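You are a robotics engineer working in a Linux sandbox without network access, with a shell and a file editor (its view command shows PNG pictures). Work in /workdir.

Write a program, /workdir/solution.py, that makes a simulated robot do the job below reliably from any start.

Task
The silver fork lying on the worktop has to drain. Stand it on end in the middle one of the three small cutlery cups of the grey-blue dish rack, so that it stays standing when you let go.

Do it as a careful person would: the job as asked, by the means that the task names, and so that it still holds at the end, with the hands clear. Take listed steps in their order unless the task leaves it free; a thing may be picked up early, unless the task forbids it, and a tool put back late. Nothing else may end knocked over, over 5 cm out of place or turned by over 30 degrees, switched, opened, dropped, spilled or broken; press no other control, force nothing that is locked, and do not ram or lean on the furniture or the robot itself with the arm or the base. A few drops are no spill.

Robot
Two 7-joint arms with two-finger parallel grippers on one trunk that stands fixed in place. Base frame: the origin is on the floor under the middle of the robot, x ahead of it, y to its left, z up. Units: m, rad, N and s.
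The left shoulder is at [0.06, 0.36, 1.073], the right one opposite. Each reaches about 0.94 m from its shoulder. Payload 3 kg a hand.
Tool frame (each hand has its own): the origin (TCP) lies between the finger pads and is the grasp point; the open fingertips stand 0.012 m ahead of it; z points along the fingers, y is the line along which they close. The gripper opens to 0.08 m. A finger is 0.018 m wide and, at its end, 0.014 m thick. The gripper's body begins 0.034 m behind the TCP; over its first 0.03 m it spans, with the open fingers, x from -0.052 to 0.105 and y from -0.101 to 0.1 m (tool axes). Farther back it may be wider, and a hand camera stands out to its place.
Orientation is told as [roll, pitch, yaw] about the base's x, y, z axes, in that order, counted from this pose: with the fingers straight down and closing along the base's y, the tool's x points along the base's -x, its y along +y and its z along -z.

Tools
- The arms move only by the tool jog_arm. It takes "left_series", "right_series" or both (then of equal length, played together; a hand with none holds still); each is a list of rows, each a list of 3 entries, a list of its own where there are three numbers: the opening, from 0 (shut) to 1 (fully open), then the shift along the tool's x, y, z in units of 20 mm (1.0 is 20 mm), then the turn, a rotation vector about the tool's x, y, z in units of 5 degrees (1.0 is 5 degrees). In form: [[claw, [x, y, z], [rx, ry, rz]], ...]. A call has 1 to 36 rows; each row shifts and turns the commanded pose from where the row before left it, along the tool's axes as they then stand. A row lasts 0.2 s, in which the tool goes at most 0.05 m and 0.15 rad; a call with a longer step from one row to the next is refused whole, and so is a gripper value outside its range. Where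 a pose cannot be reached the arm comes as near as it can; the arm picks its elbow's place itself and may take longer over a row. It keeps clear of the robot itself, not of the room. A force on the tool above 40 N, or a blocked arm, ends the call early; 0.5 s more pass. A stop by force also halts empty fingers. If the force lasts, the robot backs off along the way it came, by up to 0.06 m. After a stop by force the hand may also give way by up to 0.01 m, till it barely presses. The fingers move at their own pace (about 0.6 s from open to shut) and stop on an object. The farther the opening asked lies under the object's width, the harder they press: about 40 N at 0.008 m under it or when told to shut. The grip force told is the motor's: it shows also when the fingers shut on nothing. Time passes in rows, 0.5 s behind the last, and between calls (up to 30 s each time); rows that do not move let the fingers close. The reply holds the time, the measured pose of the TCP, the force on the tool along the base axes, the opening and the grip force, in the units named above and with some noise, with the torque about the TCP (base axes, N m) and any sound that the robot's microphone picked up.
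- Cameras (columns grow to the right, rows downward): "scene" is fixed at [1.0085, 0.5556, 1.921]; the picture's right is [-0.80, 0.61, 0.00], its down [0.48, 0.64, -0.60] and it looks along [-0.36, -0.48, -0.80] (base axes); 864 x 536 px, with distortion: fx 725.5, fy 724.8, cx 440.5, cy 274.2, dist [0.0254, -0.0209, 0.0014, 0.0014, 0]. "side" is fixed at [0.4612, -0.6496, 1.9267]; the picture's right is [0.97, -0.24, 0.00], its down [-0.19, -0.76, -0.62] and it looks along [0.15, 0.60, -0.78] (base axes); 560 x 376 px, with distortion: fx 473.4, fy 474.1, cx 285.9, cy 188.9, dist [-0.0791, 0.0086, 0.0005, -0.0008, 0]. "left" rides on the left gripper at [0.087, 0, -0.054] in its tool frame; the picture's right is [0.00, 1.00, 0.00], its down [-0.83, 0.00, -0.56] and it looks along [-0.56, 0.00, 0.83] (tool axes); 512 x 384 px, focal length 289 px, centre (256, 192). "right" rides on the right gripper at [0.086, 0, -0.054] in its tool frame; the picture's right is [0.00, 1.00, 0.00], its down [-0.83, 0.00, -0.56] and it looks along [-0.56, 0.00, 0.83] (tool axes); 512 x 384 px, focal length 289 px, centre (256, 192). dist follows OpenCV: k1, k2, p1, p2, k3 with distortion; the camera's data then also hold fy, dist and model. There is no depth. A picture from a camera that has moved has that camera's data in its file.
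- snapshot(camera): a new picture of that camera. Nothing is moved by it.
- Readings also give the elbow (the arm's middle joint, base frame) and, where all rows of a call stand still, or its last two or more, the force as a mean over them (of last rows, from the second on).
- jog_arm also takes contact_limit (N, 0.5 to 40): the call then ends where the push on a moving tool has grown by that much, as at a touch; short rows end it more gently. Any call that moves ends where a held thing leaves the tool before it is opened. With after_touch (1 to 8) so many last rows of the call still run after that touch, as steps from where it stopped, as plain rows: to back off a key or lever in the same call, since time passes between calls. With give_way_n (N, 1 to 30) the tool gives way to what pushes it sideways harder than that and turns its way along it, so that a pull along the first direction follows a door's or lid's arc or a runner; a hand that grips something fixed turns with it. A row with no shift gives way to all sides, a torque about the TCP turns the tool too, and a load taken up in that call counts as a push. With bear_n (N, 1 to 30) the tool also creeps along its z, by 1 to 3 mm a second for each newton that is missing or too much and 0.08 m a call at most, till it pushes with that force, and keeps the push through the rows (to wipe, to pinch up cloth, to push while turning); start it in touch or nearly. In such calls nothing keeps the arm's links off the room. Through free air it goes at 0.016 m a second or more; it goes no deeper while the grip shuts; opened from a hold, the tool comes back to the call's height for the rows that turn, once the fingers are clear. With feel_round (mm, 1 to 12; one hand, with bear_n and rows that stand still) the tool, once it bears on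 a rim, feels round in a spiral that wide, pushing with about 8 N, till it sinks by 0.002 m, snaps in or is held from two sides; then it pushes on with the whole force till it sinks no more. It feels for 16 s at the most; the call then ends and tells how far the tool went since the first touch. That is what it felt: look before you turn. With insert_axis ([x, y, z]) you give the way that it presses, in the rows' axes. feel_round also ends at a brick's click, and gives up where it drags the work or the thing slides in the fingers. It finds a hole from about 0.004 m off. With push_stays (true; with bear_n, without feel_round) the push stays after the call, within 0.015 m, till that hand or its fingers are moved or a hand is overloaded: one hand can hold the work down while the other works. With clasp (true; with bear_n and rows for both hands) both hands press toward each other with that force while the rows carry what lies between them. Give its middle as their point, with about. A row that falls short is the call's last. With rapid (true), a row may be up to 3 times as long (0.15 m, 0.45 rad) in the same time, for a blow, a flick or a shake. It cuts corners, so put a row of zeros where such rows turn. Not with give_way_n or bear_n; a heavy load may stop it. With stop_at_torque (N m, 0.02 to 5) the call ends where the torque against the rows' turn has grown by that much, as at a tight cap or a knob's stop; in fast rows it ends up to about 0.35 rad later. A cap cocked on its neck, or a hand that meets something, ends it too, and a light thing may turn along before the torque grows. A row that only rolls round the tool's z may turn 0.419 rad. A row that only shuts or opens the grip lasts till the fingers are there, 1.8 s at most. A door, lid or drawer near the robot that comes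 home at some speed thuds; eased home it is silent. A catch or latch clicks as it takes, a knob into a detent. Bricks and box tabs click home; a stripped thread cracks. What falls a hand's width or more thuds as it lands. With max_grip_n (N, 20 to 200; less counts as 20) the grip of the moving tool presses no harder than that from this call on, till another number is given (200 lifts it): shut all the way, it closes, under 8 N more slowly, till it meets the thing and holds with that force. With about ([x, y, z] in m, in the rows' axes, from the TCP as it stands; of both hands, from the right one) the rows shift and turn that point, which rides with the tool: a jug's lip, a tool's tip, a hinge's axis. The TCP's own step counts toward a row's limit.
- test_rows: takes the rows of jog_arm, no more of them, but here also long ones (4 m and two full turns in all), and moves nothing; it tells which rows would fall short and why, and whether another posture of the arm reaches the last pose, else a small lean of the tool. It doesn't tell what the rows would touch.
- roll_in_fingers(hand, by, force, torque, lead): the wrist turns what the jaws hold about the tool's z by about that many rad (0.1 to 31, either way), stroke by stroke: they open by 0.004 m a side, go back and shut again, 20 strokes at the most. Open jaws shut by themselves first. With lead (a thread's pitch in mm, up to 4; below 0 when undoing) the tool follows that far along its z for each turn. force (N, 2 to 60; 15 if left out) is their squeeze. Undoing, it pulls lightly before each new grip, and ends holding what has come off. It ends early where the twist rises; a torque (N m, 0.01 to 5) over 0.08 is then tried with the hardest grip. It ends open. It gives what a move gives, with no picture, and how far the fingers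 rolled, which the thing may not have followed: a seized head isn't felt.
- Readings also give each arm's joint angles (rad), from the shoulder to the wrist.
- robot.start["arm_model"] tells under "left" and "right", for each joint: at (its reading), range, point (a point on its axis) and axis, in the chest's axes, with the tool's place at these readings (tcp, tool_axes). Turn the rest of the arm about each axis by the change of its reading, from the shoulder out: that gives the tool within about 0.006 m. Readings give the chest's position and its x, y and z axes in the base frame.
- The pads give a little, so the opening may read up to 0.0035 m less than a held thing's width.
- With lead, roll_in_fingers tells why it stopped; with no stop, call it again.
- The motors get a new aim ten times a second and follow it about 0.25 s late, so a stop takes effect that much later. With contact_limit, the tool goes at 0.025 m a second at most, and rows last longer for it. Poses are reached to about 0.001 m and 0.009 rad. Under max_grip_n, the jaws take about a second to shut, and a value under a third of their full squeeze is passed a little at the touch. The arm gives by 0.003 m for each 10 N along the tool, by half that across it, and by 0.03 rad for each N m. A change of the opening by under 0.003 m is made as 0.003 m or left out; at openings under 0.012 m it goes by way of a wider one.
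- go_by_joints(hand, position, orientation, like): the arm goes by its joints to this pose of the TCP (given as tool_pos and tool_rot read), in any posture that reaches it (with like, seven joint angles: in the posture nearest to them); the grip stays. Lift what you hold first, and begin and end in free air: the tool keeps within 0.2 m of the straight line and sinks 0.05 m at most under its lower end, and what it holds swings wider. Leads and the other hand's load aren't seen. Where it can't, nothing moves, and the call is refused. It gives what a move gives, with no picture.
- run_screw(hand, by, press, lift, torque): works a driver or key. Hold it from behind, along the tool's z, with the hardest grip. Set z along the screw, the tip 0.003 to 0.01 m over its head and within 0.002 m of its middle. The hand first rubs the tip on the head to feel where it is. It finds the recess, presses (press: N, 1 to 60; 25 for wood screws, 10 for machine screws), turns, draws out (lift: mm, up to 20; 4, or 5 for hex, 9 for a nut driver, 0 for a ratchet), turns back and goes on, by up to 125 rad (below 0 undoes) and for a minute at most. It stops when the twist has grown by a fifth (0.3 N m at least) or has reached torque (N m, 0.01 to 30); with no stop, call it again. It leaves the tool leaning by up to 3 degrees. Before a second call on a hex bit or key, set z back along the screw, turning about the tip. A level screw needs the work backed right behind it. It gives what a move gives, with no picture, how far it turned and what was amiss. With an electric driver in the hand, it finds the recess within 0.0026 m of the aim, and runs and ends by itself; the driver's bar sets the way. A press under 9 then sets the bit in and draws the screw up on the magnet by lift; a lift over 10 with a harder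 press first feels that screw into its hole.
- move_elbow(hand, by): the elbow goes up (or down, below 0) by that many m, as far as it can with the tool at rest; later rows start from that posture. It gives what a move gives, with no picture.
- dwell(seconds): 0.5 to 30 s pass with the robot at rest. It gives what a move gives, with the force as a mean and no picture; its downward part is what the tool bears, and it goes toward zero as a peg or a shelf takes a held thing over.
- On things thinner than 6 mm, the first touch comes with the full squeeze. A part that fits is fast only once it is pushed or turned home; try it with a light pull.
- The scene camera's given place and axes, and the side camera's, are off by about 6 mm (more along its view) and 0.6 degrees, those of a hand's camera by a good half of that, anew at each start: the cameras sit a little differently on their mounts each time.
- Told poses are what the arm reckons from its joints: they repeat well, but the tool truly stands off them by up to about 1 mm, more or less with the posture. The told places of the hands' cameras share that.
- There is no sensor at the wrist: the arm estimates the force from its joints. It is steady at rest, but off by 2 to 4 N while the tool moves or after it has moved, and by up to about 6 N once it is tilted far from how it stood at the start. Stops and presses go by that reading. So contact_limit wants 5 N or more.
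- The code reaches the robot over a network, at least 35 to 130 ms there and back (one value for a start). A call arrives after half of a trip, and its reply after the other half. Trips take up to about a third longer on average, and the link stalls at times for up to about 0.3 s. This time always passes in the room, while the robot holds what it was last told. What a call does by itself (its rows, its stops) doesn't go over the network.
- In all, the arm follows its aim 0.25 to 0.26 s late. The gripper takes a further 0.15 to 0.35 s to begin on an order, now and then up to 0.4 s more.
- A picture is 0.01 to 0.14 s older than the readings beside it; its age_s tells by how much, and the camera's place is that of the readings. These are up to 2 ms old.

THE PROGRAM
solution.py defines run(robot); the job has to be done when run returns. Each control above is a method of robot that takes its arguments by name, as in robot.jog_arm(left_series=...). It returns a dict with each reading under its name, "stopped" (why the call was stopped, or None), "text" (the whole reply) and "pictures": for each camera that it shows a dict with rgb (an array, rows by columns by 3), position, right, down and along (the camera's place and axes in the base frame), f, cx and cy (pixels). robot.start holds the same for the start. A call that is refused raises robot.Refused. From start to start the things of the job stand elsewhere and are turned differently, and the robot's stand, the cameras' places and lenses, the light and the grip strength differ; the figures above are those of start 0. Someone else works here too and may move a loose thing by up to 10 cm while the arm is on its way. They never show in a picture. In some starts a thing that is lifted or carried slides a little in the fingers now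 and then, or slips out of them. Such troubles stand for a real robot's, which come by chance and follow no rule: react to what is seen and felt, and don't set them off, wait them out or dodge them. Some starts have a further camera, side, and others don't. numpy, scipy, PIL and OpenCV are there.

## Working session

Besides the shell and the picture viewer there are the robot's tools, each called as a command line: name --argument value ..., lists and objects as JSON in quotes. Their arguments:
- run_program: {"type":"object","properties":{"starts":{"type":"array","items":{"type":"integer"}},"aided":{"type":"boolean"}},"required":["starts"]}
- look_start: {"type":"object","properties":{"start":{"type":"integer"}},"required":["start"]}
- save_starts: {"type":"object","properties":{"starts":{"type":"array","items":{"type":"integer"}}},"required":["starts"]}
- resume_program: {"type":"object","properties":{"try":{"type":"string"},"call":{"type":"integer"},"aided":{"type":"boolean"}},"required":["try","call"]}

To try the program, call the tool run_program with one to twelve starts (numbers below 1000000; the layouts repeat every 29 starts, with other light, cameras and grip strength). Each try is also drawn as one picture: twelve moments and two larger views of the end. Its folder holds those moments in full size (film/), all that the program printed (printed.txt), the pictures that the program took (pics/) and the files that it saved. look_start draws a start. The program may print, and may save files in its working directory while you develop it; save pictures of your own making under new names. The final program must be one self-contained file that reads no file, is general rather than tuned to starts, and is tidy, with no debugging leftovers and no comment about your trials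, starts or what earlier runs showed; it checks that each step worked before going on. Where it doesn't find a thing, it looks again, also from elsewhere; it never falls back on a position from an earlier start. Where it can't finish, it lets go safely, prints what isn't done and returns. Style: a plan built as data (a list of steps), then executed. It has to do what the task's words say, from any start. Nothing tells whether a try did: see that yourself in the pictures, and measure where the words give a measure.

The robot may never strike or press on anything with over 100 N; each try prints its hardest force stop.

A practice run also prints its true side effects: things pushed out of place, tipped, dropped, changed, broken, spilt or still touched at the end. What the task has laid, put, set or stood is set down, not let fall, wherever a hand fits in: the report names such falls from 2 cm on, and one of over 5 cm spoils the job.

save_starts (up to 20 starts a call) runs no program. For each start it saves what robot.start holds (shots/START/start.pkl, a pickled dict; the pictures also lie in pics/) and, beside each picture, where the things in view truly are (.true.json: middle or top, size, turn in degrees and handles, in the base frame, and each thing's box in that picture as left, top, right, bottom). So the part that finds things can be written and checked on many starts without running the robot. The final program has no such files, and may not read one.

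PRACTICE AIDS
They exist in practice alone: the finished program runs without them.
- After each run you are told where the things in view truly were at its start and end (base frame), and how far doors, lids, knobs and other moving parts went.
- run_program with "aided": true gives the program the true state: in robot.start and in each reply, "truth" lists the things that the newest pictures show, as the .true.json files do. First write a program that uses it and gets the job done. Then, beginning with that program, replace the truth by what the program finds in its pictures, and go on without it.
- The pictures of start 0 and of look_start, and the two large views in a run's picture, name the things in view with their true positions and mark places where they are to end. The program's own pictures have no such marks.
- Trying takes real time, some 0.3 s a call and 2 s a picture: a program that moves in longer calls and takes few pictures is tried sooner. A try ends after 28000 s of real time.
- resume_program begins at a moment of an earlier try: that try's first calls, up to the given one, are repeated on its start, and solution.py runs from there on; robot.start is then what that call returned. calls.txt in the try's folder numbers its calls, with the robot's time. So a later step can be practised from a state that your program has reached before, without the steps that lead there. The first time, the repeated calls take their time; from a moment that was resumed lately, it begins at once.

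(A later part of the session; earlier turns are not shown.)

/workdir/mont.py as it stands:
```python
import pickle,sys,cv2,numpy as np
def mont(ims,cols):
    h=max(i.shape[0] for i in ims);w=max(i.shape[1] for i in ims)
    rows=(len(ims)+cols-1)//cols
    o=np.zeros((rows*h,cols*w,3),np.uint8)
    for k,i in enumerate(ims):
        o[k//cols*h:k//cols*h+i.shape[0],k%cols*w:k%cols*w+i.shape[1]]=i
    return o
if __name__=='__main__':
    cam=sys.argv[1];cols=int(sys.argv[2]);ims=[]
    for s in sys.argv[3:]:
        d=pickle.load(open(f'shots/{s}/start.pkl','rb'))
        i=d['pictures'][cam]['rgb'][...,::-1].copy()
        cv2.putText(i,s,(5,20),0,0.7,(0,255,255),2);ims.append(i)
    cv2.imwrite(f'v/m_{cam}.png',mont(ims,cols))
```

View /workdir/v/m_right.png

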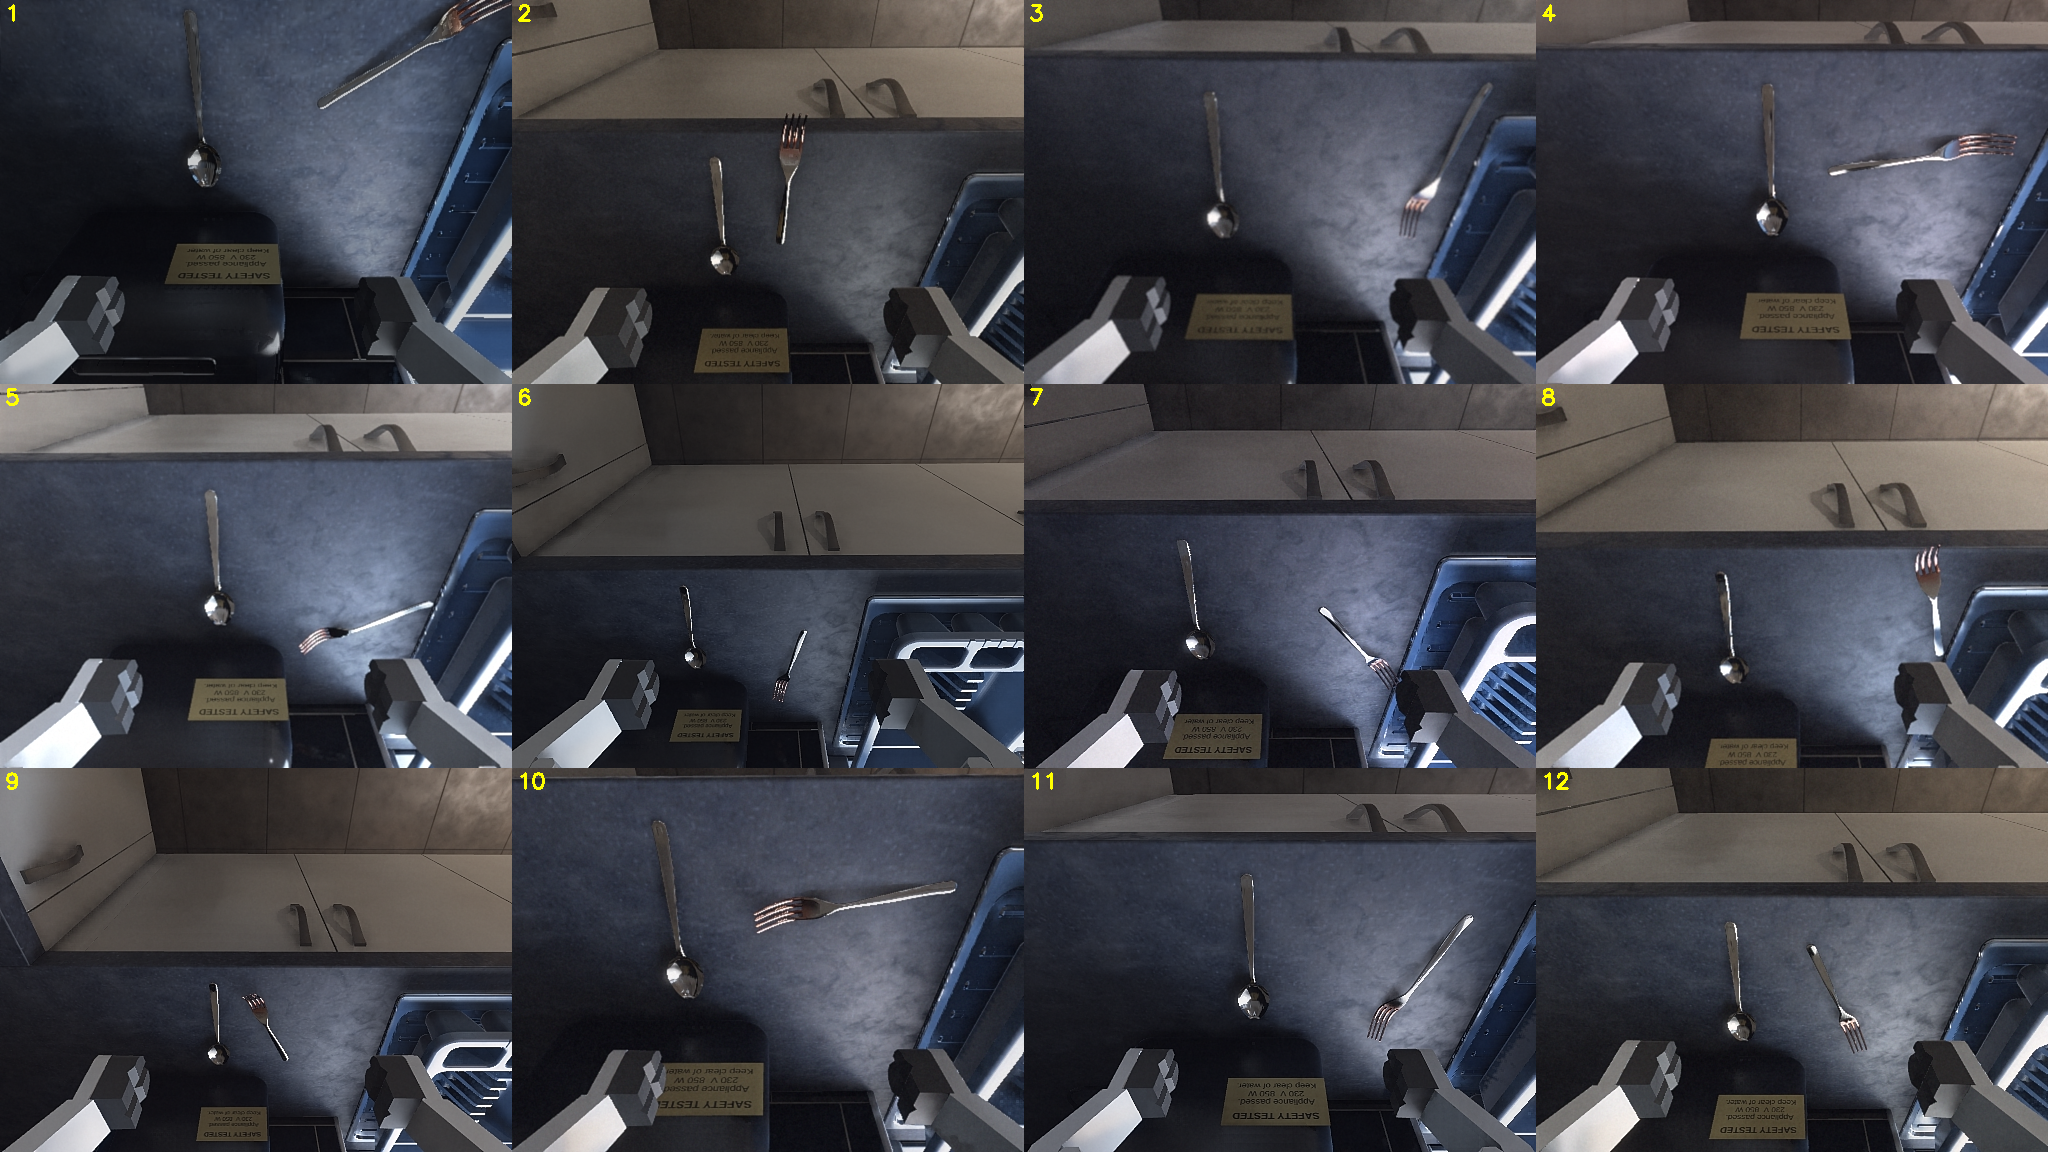

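View /workdir/v/m_left.png

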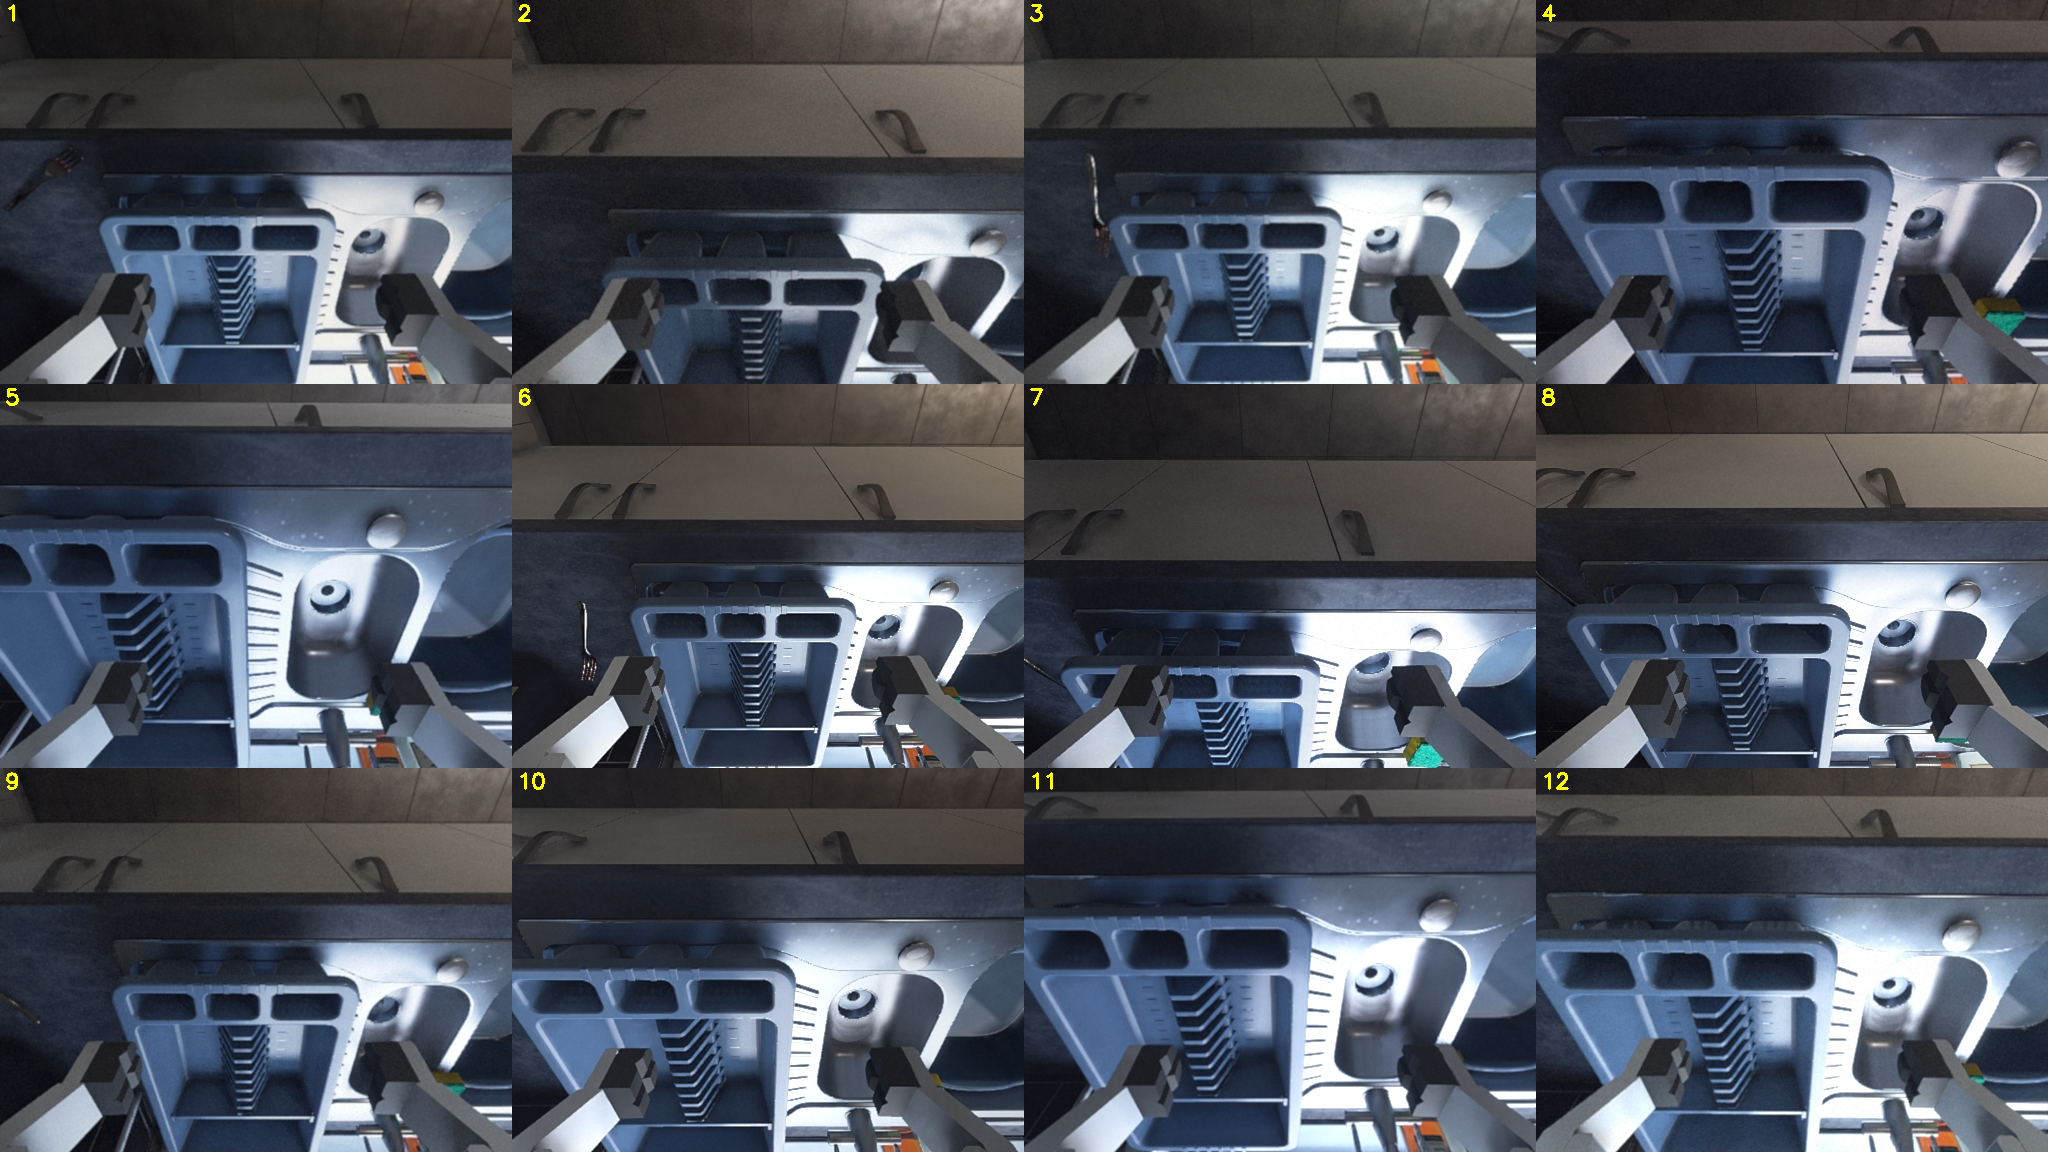

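View /workdir/v/m_scene.png

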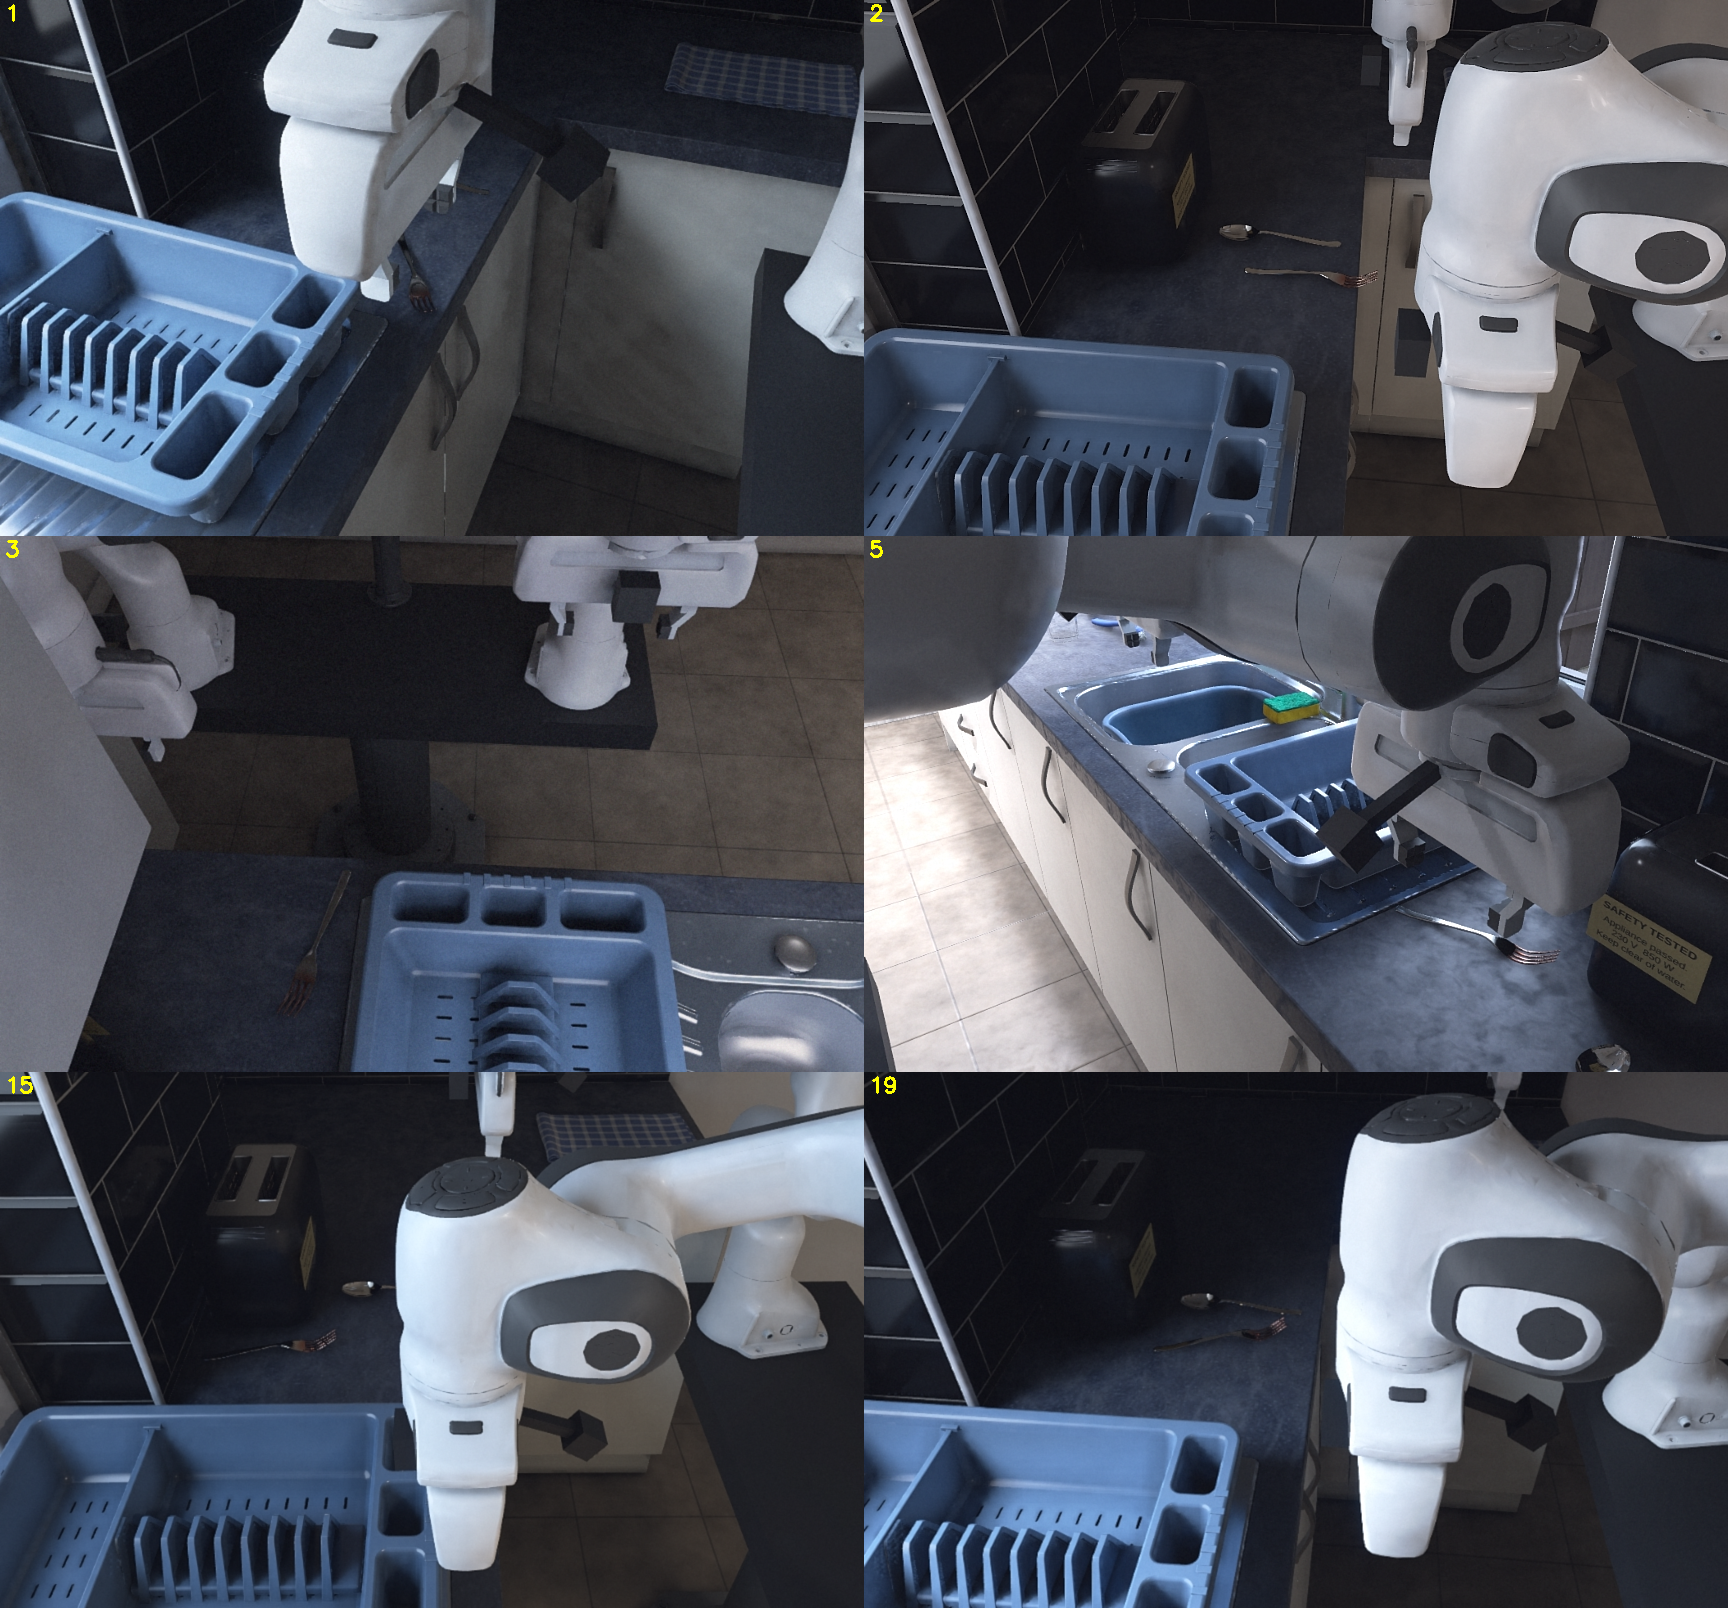

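```bash
cd /workdir; cat > lay.py <<'E'
import pickle,json,glob,os,numpy as np
def truth(s):
    T={}
    for f in glob.glob(f'/workdir/shots/{s}/pics/*.true.json'):
        for x in json.load(open(f))['things']: T[x['name']]=x
    return T
def cup(T):
    if 'second cutlery cup' in T: return np.array(T['second cutlery cup']['top'])
    k=T['waste knob']['centre']; return np.array([k[0]-.001,k[1]-.325,.903])
if __name__=='__main__':
    import cv2
    im=np.full((900,1000,3),255,np.uint8)
    P=lambda x,y:(int(250-y*1000),int(600-x*1000))
    cv2.rectangle(im,P(-.0385,-.1525),P(.45,.1625),(200,100,0),2)
    cv2.rectangle(im,P(.156,-.659),P(.312,-.383),(0,0,0),2)
    cv2.line(im,P(-.072,-.476),P(.116,-.476),(0,150,0),4)
    for s in range(29):
        T=truth(s);c=cup(T);f=T['fork'];r=np.array(f['centre'])-c
        print(s,c[:2],r[:2].round(3),f['yaw'])
        d=np.array([np.cos(np.radians(f['yaw'])),np.sin(np.radians(f['yaw']))])*.0975
        cv2.line(im,P(*(r[:2]-d)),P(*(r[:2]+d)),(100,100,100),1);cv2.circle(im,P(*(r[:2]+d)),4,(0,0,255),-1);cv2.putText(im,str(s),P(*r[:2]),0,.4,(255,0,0))
    cv2.imwrite('v/lay.png',im)
E
python3 lay.py; python3 mont.py side 3 1 2 3 5 7 9 13 15 19
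```

```text
0 [0.748 0.176] [-0.034 -0.304] 91.0
1 [0.648 0.226] [-0.037 -0.266] 124.0
2 [0.698 0.176] [-0.032 -0.392] 176.0
3 [0.648 0.226] [ 0.013 -0.217] -12.0
4 [0.698 0.176] [ 0.006 -0.315] 103.0
5 [0.648 0.176] [ 0.125 -0.27 ] -67.0
6 [0.748 0.176] [ 0.12  -0.298] -14.0
7 [0.698 0.176] [ 0.102 -0.249] 41.0
8 [0.698 0.226] [-0.021 -0.22 ] -159.0
9 [0.698 0.126] [ 0.029 -0.385] -158.0
10 [0.648 0.226] [ 0.001 -0.299] -81.0
11 [0.648 0.226] [ 0.061 -0.276] -23.0
12 [0.698 0.176] [ 0.046 -0.344] 25.0
13 [0.698 0.176] [ 0.034 -0.361] 12.0
14 [0.648 0.176] [-0.06  -0.271] -81.0
15 [0.648 0.226] [ 0.21  -0.342] -171.0
16 [0.698 0.226] [ 0.085 -0.311] -107.0
17 [0.748 0.226] [ 0.008 -0.319] -10.0
18 [0.698 0.176] [-0.049 -0.302] 129.0
19 [0.698 0.126] [ 0.041 -0.397] -162.0
20 [0.698 0.176] [ 0.12  -0.295] 153.0
21 [0.648 0.126] [ 0.006 -0.333] -59.0
22 [0.748 0.176] [-0.041 -0.342] 76.0
23 [0.698 0.176] [-0.04  -0.271] -35.0
24 [0.648 0.176] [ 0.078 -0.328] 177.0
25 [0.648 0.126] [-0.041 -0.313] -71.0
26 [0.698 0.126] [ 0.002 -0.277] -64.0
27 [0.648 0.176] [ 0.093 -0.346] 71.0
28 [0.698 0.176] [-0.034 -0.3  ] 89.0
```

View /workdir/v/lay.png

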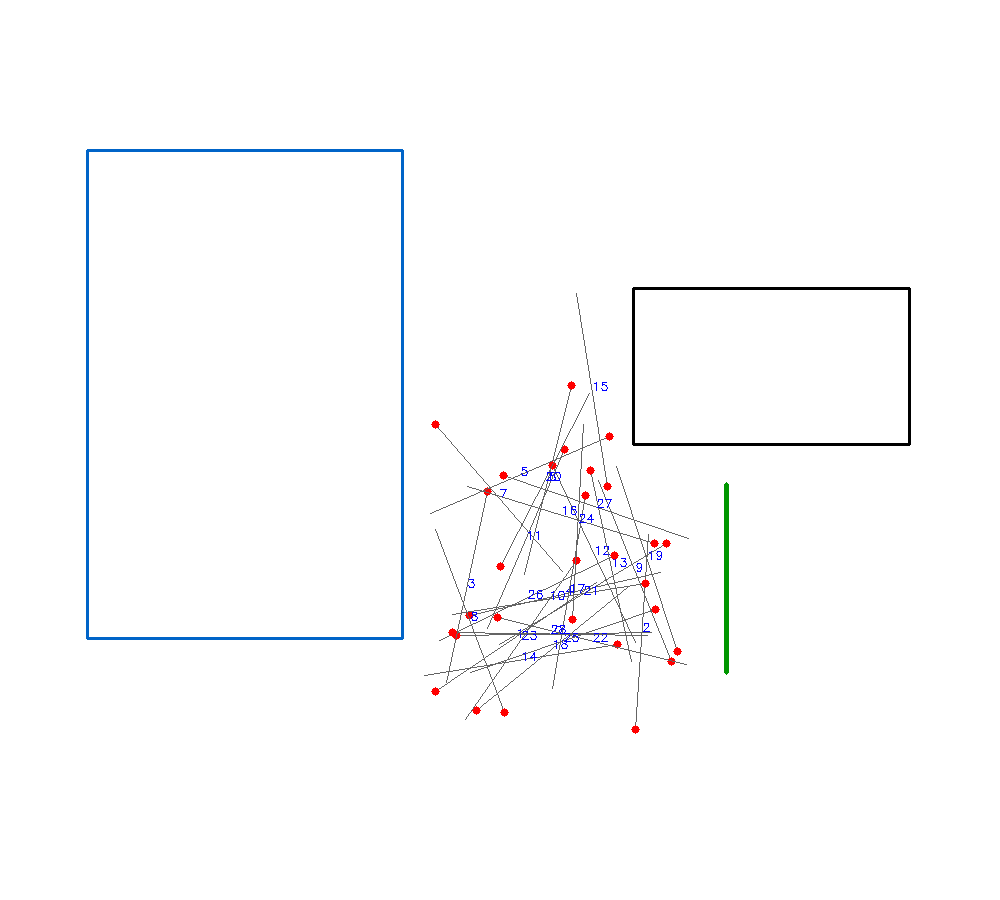

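View /workdir/v/m_side.png

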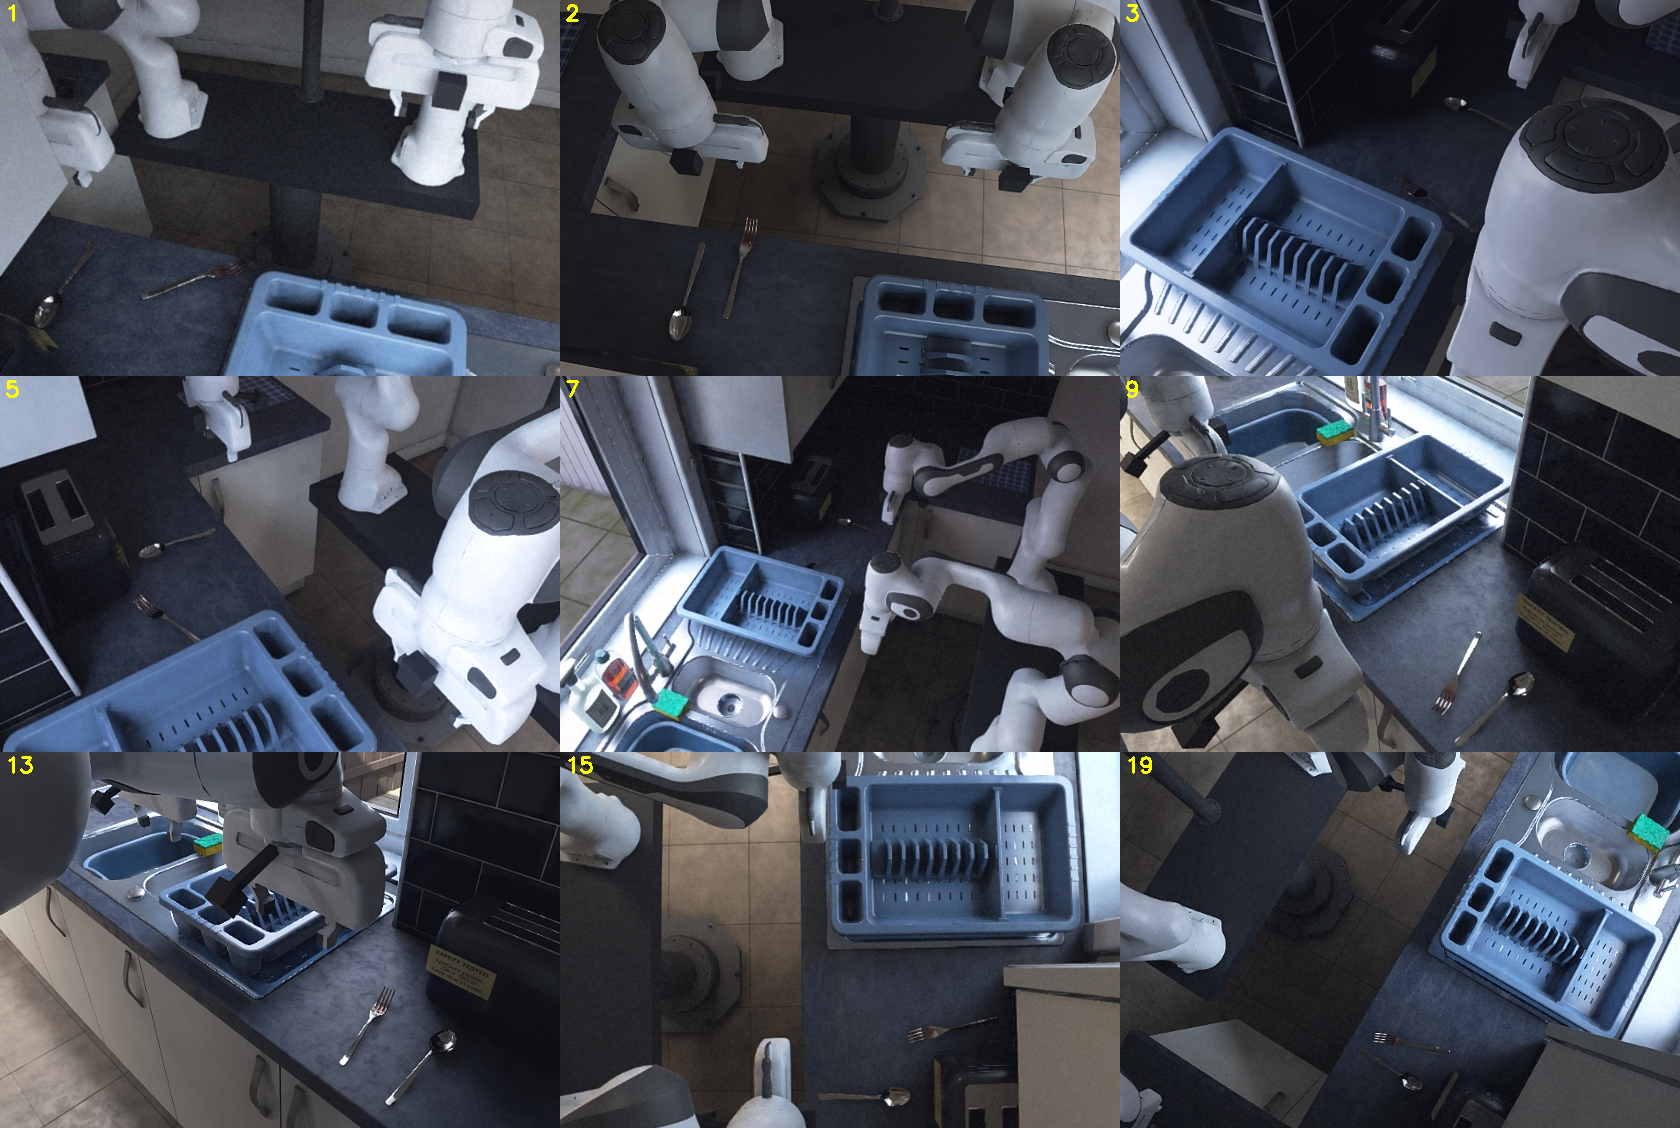

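```bash
cd /workdir; cat > base.py <<'E'
import numpy as np, pickle, cv2
from scipy.spatial.transform import Rotation as Rot
DOWN=np.diag([-1.,1.,-1.])
def rpy(r): return Rot.from_euler('xyz',r).as_matrix()@DOWN
def to_rpy(R): return Rot.from_matrix(R@DOWN).as_euler('xyz')
def pose(s,h): return np.array(s[h+'_tool_pos']),rpy(s[h+'_tool_rot'])
def rows(p0,R0,p1,R1,claw,step=.04,turn=.13,n=None):
    rv=Rot.from_matrix(R0.T@R1).as_rotvec()
    if n is None: n=max(1,int(np.ceil(max(np.linalg.norm(p1-p0)/step,np.linalg.norm(rv)/turn))))
    out=[];R=R0
    for i in range(n):
        out.append([claw,(R.T@(p1-p0)/n/.02).tolist(),(rv/n/np.radians(5)).tolist()])
        R=R@Rot.from_rotvec(rv/n).as_matrix()
    return out
class B:
    def __init__(s,robot): s.r=robot;s.s=robot.start;s.claw={'left':1.,'right':1.};s.log=[]
    def move(s,h,p,R,claw=None,step=.04,turn=.13,**kw):
        if claw is not None: s.claw[h]=claw
        rs=rows(*pose(s.s,h),np.array(p,float),R,s.claw[h],step,turn)
        for i in range(0,len(rs),36):
            s.s=s.r.jog_arm(**{h+'_series':rs[i:i+36]},**kw)
        q,Q=pose(s.s,h)
        print('move',h,np.round(p,3),'err',np.round(q-p,4),np.round(Rot.from_matrix(Q@R.T).as_rotvec(),3),s.s['stopped'],s.s[h+'_joint angles'],s.s[h+'_wrist_force'],s.s[h+'_gripper_width'],list(s.s.get('pictures',{})))
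        return s.s
    def snap(s,c,tag=''):
        r=s.r.snapshot(camera=c);r['tag']=tag;s.log.append(r);return r['pictures'][c]
    def save(s): pickle.dump(s.log,open('log.pkl','wb'))
E
cat base.py > solution.py; cat >> solution.py <<'E'
def run(robot):
    b=B(robot);T={t['name']:t for t in robot.start['truth']} if isinstance(robot.start['truth'],list) else {t['name']:t for t in robot.start['truth']['things']}
    print(robot.start['truth'])
    f=np.array(T['fork']['centre']);c=np.array(T['second cutlery cup']['top'])
    print(robot.test_rows(right_series=rows(*pose(b.s,'right'),f+[.3,0,.2],rpy([0,0,0]),1,n=3)))
    # camera looking straight down: pitch so that the optical axis is vertical
    def campose(eye,pitch,yaw=0):
        R=rpy([0,pitch,yaw]);return np.array(eye)-R@[.086,0,-.054],R
    for eye,pi,ya in [(f+[-.12,0,.28],0,0),(f+[-.06,0,.2],.3,0),(f+[-.02,0,.16],.5,0),(f+[-.02,.04,.16],.5,0),(f+[-.02,-.04,.16],.5,0),(f+[-.14,0,.12],-.2,0),(f+[-.2,0,.08],-.6,0),(f+[-.24,0,.045],-.85,0)]:
        b.move('right',*campose(eye,pi,ya));b.snap('right','fork')
    print(b.s['text'])
    b.move('right',[.55,-.25,1.2],rpy([0,-.9,0]));b.snap('right','cupboard')
    b.move('right',[.55,-.05,1.25],rpy([0,-.9,-.3]));b.snap('right','cupboard')
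    b.move('right',[.55,-.3,1.2],rpy([0,0,0]))
    for eye,pi,ya in [(c+[-.12,0,.33],0,0),(c+[-.04,0,.28],.35,0),(c+[0,0,.26],.55,0),(c+[0,.03,.26],.55,0),(c+[-.2,0,.2],-.4,0)]:
        b.move('left',*campose(eye,pi,ya));b.snap('left','cup')
    b.move('left',[.55,.1,1.2],rpy([0,-.9,-1.4]));b.snap('left','hand')
    b.snap('scene');b.snap('side')
    b.save()
E
```

```text
(no output)
```

run_program --starts '[4]' --aided true

```text
start 4: the program ran to its end; ended at 29 s after 36 calls; force stops 0; side effects: none; picture: runs/003_start4/film.png
truly, at the start (base frame, m): fork middle [0.704, -0.139, 0.911], turned 103.0 degrees; second cutlery cup top [0.698, 0.176, 0.903], turned -90.0 degrees; spoon middle [0.72, -0.3, 0.909], turned 0.0 degrees; toaster middle [0.932, -0.345, 0.993], turned -90.0 degrees; dish rack middle [0.904, 0.182, 0.943], turned -90.0 degrees; toaster lever middle [0.932, -0.396, 1.011], slid to -0.0 (shut 0.0, open 0.056); waste knob middle [0.699, 0.501, 0.91], turned to 70.0 degrees (shut 0.0, open 70.0)
truly, at the end (base frame, m): fork middle [0.704, -0.139, 0.911], turned 103.0 degrees; second cutlery cup top [0.698, 0.176, 0.903], turned -90.0 degrees; spoon middle [0.72, -0.3, 0.909], turned 0.0 degrees; toaster lever middle [0.932, -0.396, 1.011], slid to -0.0 (shut 0.0, open 0.056); dish rack middle [0.904, 0.182, 0.943], turned -90.0 degrees; toaster middle [0.932, -0.345, 0.993], turned -90.0 degrees
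truly, parts that move: toaster lever slides from 0 (shut) to 56 (open) mm: -0 at the start, -0 to -0 on the way, -0 at the end; waste knob turns from 0 (shut) to 70 (open) degrees: 70 at the start, 70 to 70 on the way, 70 at the end
 0.086, -0.04, 2.335, -0.906, 0.236, 1.18] [2.2, -1.1, 0.3] 0.08 []
move right [ 0.561 -0.139  0.985] err [-0.0001 -0.0002  0.0002] [0.002 0.002 0.002] None [1.93, 0.525, -1.485, 2.627, -0.164, -0.279, 0.838] [0.2, -1.1, 0.2] 0.08 []
t: 12.8
left_tool_pos: [0.6269, 0.2453, 1.1442]
left_tool_rot: [0.0, 0.0, -0.002]
left_wrist_force: [1.0, 0.8, 0.5]
left_torque: [0.05, 0.11, 0.29]
left_gripper_width: 0.08
left_grasp_force: 0.1
left_joint angles: [0.12, 0.054, 0.082, 1.813, -0.005, 1.274, 0.201]
left_elbow: [0.1569, 0.3411, 1.3838]
right_tool_pos: [0.5612, -0.1392, 0.9852]
right_tool_rot: [0.003, -0.848, 0.0]
right_wrist_force: [0.2, -1.1, 0.2]
right_torque: [-0.12, -0.17, 0.06]
right_gripper_width: 0.08
right_grasp_force: 0.1
right_joint angles: [1.93, 0.525, -1.485, 2.627, -0.164, -0.279, 0.838]
right_elbow: [0.0788, -0.1771, 1.343]
right joints allow a turn about the tool's z of: [2.618, -5.585]
chest position: [-0.0001, 0.0002, 1.073]
chest axes: [[1.0, -0.0001, 0.0002], [0.0001, 1.0, -0.0001], [-0.0002, 0.0001, 1.0]]
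move right [ 0.55 -0.25  1.2 ] err [-0.0001 -0.0006  0.0007] [ 0.003  0.001 -0.   ] None [2.857, 0.593, -2.604, 2.615, 0.293, 0.176, 0.047] [-0.3, 0.5, 0.2] 0.08 []
move right [ 0.55 -0.05  1.25] err [-0.0011  0.0008 -0.0014] [-0.002 -0.001  0.001] None [2.323, 0.911, -1.951, 2.112, 0.33, 0.709, 0.648] [0.6, -1.5, 1.2] 0.08 []
move right [ 0.55 -0.3   1.2 ] err [0.0006 0.0012 0.0008] [ 0.    -0.002  0.002] None [2.3, 0.337, -2.313, 1.969, 0.251, 1.41, -0.086] [0.6, 1.1, 1.3] 0.08 []
move left [0.664 0.176 1.179] err [ 0.     -0.0003 -0.0002] [ 0.001 -0.    -0.002] None [0.187, 0.23, 0.127, 1.492, -0.031, 1.422, 0.314] [0.6, 1.6, 0.3] 0.08 []
move left [0.72  0.176 1.103] err [ 0.0002 -0.0007 -0.0005] [-0.     0.003  0.002] None [0.195, 0.878, 0.122, 0.614, 0.007, 1.991, 0.293] [0.6, -0.2, 1.0] 0.08 []
move left [0.743 0.176 1.072] err [-0.0223  0.0006  0.0281] [-0.004 -0.185  0.002] None [0.208, 0.958, 0.105, 0.471, 0.021, 2.063, 0.291] [-0.5, -1.4, 2.0] 0.08 []
move left [0.743 0.206 1.072] err [-0.0229 -0.0281  0.0273] [ 0.    -0.182  0.002] None [0.206, 0.958, 0.103, 0.473, 0.019, 2.066, 0.29] [0.5, -0.2, 1.8] 0.08 []
move left [0.598 0.176 1.087] err [-0.0002 -0.0008 -0.0007] [-0.004  0.002  0.001] None [0.195, -0.108, 0.152, 2.278, -0.204, 0.604, 0.499] [1.1, 0.9, -0.1] 0.08 []
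move left [0.55 0.1  1.2 ] err [ 0.0009  0.     -0.0001] [ 0.001 -0.001 -0.003] None [0.7, -0.25, -0.358, 2.197, 0.915, 0.906, -1.566] [-0.2, -0.4, 0.5] 0.08 []
```

```bash
cd /workdir; ls runs/003_start4 runs/003_start4/pics; head -c 3500 runs/003_start4/printed.txt; cat runs/003_start4/calls.txt | cut -c1-150 | head; python3 -c "
import pickle,cv2
from mont import mont
L=pickle.load(open('runs/003_start4/log.pkl','rb'))
ims=[list(r['pictures'].values())[0]['rgb'][...,::-1] for r in L]
print(L[0].keys())
cv2.imwrite('v/a.png',mont(ims[:16],4))"
```

```text
runs/003_start4:
calls.txt
film
film.png
log.pkl
pics
printed.txt
solution.py

runs/003_start4/pics:
000_left.json
000_left.png
000_right.json
000_right.png
000_scene.json
000_scene.png
000_side.json
000_side.png
003_right.json
003_right.png
005_right.json
005_right.png
007_right.json
007_right.png
010_right.json
010_right.png
012_right.json
012_right.png
014_right.json
014_right.png
016_right.json
016_right.png
019_right.json
019_right.png
021_right.json
021_right.png
023_right.json
023_right.png
027_left.json
027_left.png
029_left.json
029_left.png
031_left.json
031_left.png
033_left.json
033_left.png
036_left.json
036_left.png
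038_left.json
038_left.png
039_scene.json
039_scene.png
040_side.json
040_side.png
[{'name': 'fork', 'centre': [0.704, -0.139, 0.911], 'size': [0.195, 0.025, 0.022], 'yaw': 103.0, 'tilt': 0, 'foot_top_z': [0.9, 0.922], 'handles': [[0.71, -0.166, 0.907]]}, {'name': 'second cutlery cup', 'top': [0.698, 0.176, 0.903], 'size': [0.047, 0.03], 'yaw': -90.0}, {'name': 'spoon', 'centre': [0.72, -0.3, 0.909], 'size': [0.189, 0.039, 0.018], 'yaw': 0.0, 'tilt': 0, 'foot_top_z': [0.9, 0.918], 'handles': [[0.694, -0.3, 0.908]]}, {'name': 'toaster', 'centre': [0.932, -0.345, 0.993], 'size': [0.276, 0.156, 0.186], 'yaw': -90.0, 'tilt': 0, 'foot_top_z': [0.9, 1.086]}, {'name': 'dish rack', 'centre': [0.904, 0.182, 0.943], 'size': [0.315, 0.489, 0.089], 'yaw': -90.0, 'tilt': 0, 'foot_top_z': [0.898, 0.988]}, {'name': 'toaster lever', 'centre': [0.932, -0.396, 1.011], 'handles': [[0.932, -0.499, 1.048]], 'moves': 'slides', 'axis': [0.0, 0.0, -1.0], 'now': -0.0, 'shut_open': [0.0, 0.056]}, {'name': 'waste knob', 'centre': [0.699, 0.501, 0.91], 'handles': [[0.699, 0.501, 0.91]], 'moves': 'turns', 'axis': [0.0, 0.0, 1.0], 'pivot': [0.699, 0.501, 0.904], 'now': 70.0, 'shut_open': [0.0, 70.0]}]
{'stopped': None, 'text': 'right hand would fall short: row 2, 3 (row 2: the arm is stretched; short by 0.086 m and 0.0 rad; no clear posture reaches the last pose from here)', 'right hand would fall short': 'row 2, 3 (row 2: the arm is stretched; short by 0.086 m and 0.0 rad; no clear posture reaches the last pose from here)', 'truth': [{'name': 'fork', 'centre': [0.704, -0.139, 0.911], 'size': [0.195, 0.025, 0.022], 'yaw': 103.0, 'tilt': 0, 'foot_top_z': [0.9, 0.922], 'handles': [[0.71, -0.166, 0.907]]}, {'name': 'second cutlery cup', 'top': [0.698, 0.176, 0.903], 'size': [0.047, 0.03], 'yaw': -90.0},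 {'name': 'spoon', 'centre': [0.72, -0.3, 0.909], 'size': [0.189, 0.039, 0.018], 'yaw': 0.0, 'tilt': 0, 'foot_top_z': [0.9, 0.918], 'handles': [[0.694, -0.3, 0.908]]}, {'name': 'toaster', 'centre': [0.932, -0.345, 0.993], 'size': [0.276, 0.156, 0.186], 'yaw': -90.0, 'tilt': 0, 'foot_top_z': [0.9, 1.086]}, {'name': 'dish rack', 'centre': [0.904, 0.182, 0.943], 'size': [0.315, 0.489, 0.089], 'yaw': -90.0, 'tilt': 0, 'foot_top_z': [0.898, 0.988]}, {'name': 'toaster lever', 'centre': [0.932, -0.396, 1.011], 'handles': [[0.932, -0.499, 1.048]], 'moves': 'slides', 'axis': [0.0, 0.0, -1.0], 'now': -0.0, 'shut_open': [0.0, 0.056]}, {'name': 'waste knob', 'centre': [0.699, 0.501, 0.91], 'handles': [[0.699, 0.501, 0.91]], 'moves': 'turns', 'axis': [0.0, 0.0, 1.0], 'pivot': [0.699, 0.501, 0.904], 'now': 70.0, 'shut_open': [0.0, 70.0]}], 'pictures': {}}
move right [ 0.67  -0.139  1.137] err [ 0.0002 -0.0007  0.    ] [-0.002  0.    -0.002] None [0.234, 0.29, 0.134, 1.517, -0.042, 1.339, 0.374] [0.7, -1.7, 0.4] 0.08 []
move right [ 0.71  -0.139  1.034] err [0.0002 0.0016 0.0009] [0.003 0.    0.002] None [0.22, 0.71, 0.133, 1.08, 0.012, 1.639, 0.33] [0.5, 0.4, 0.2] 0.08 []
move right [ 0.734 -0.139  0.982] err [-0.0083  0.      0.0149] [-0.002 -0.064 -0.001] None [0.239, 1.105, 0.143, 0.482, 0.01, 1.976, 0.333] [0.7, 2.3, 3.0] 0.08 []
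move right [ 0.734 -0.099  0.982] err [-0.0094 -0.0395  0.0149] [-0.004 -0.06  -0.   ] None [0.239, 1.1, 0.143, 0.489, 0.01, 1.976, 0.335] [0.9, 1.6, 2.5] 0.08 []
move right [ 0.734 -0.179  0.982] err [-0.0083  0.0302  0.0109] [ 0.005 -0.046  0.002] None [0.223, 1.098, 0.143, 0.504, 0.014, 1.976, 0.316] [0.0, -0.1, 1.5] 0.08 []
move right [ 0.659 -0.139  0.995] err [-0.0002 -0.0006 -0.0001] [-0.005 -0.002 -0.003] None [0.239, 0.265, 0.11 0.1 s test_rows
2 1.5 s jog_arm
3 1.6 s snapshot
4 2.9 s jog_arm
5 2.9 s snapshot
6 4.2 s jog_arm
7 4.3 s snapshot
8 5.1 s jog_arm
9 5.2 s snapshot
10 6.0 s jog_arm
dict_keys(['stopped', 'text', 'taken', 'truth', 'pictures', 'tag'])
```

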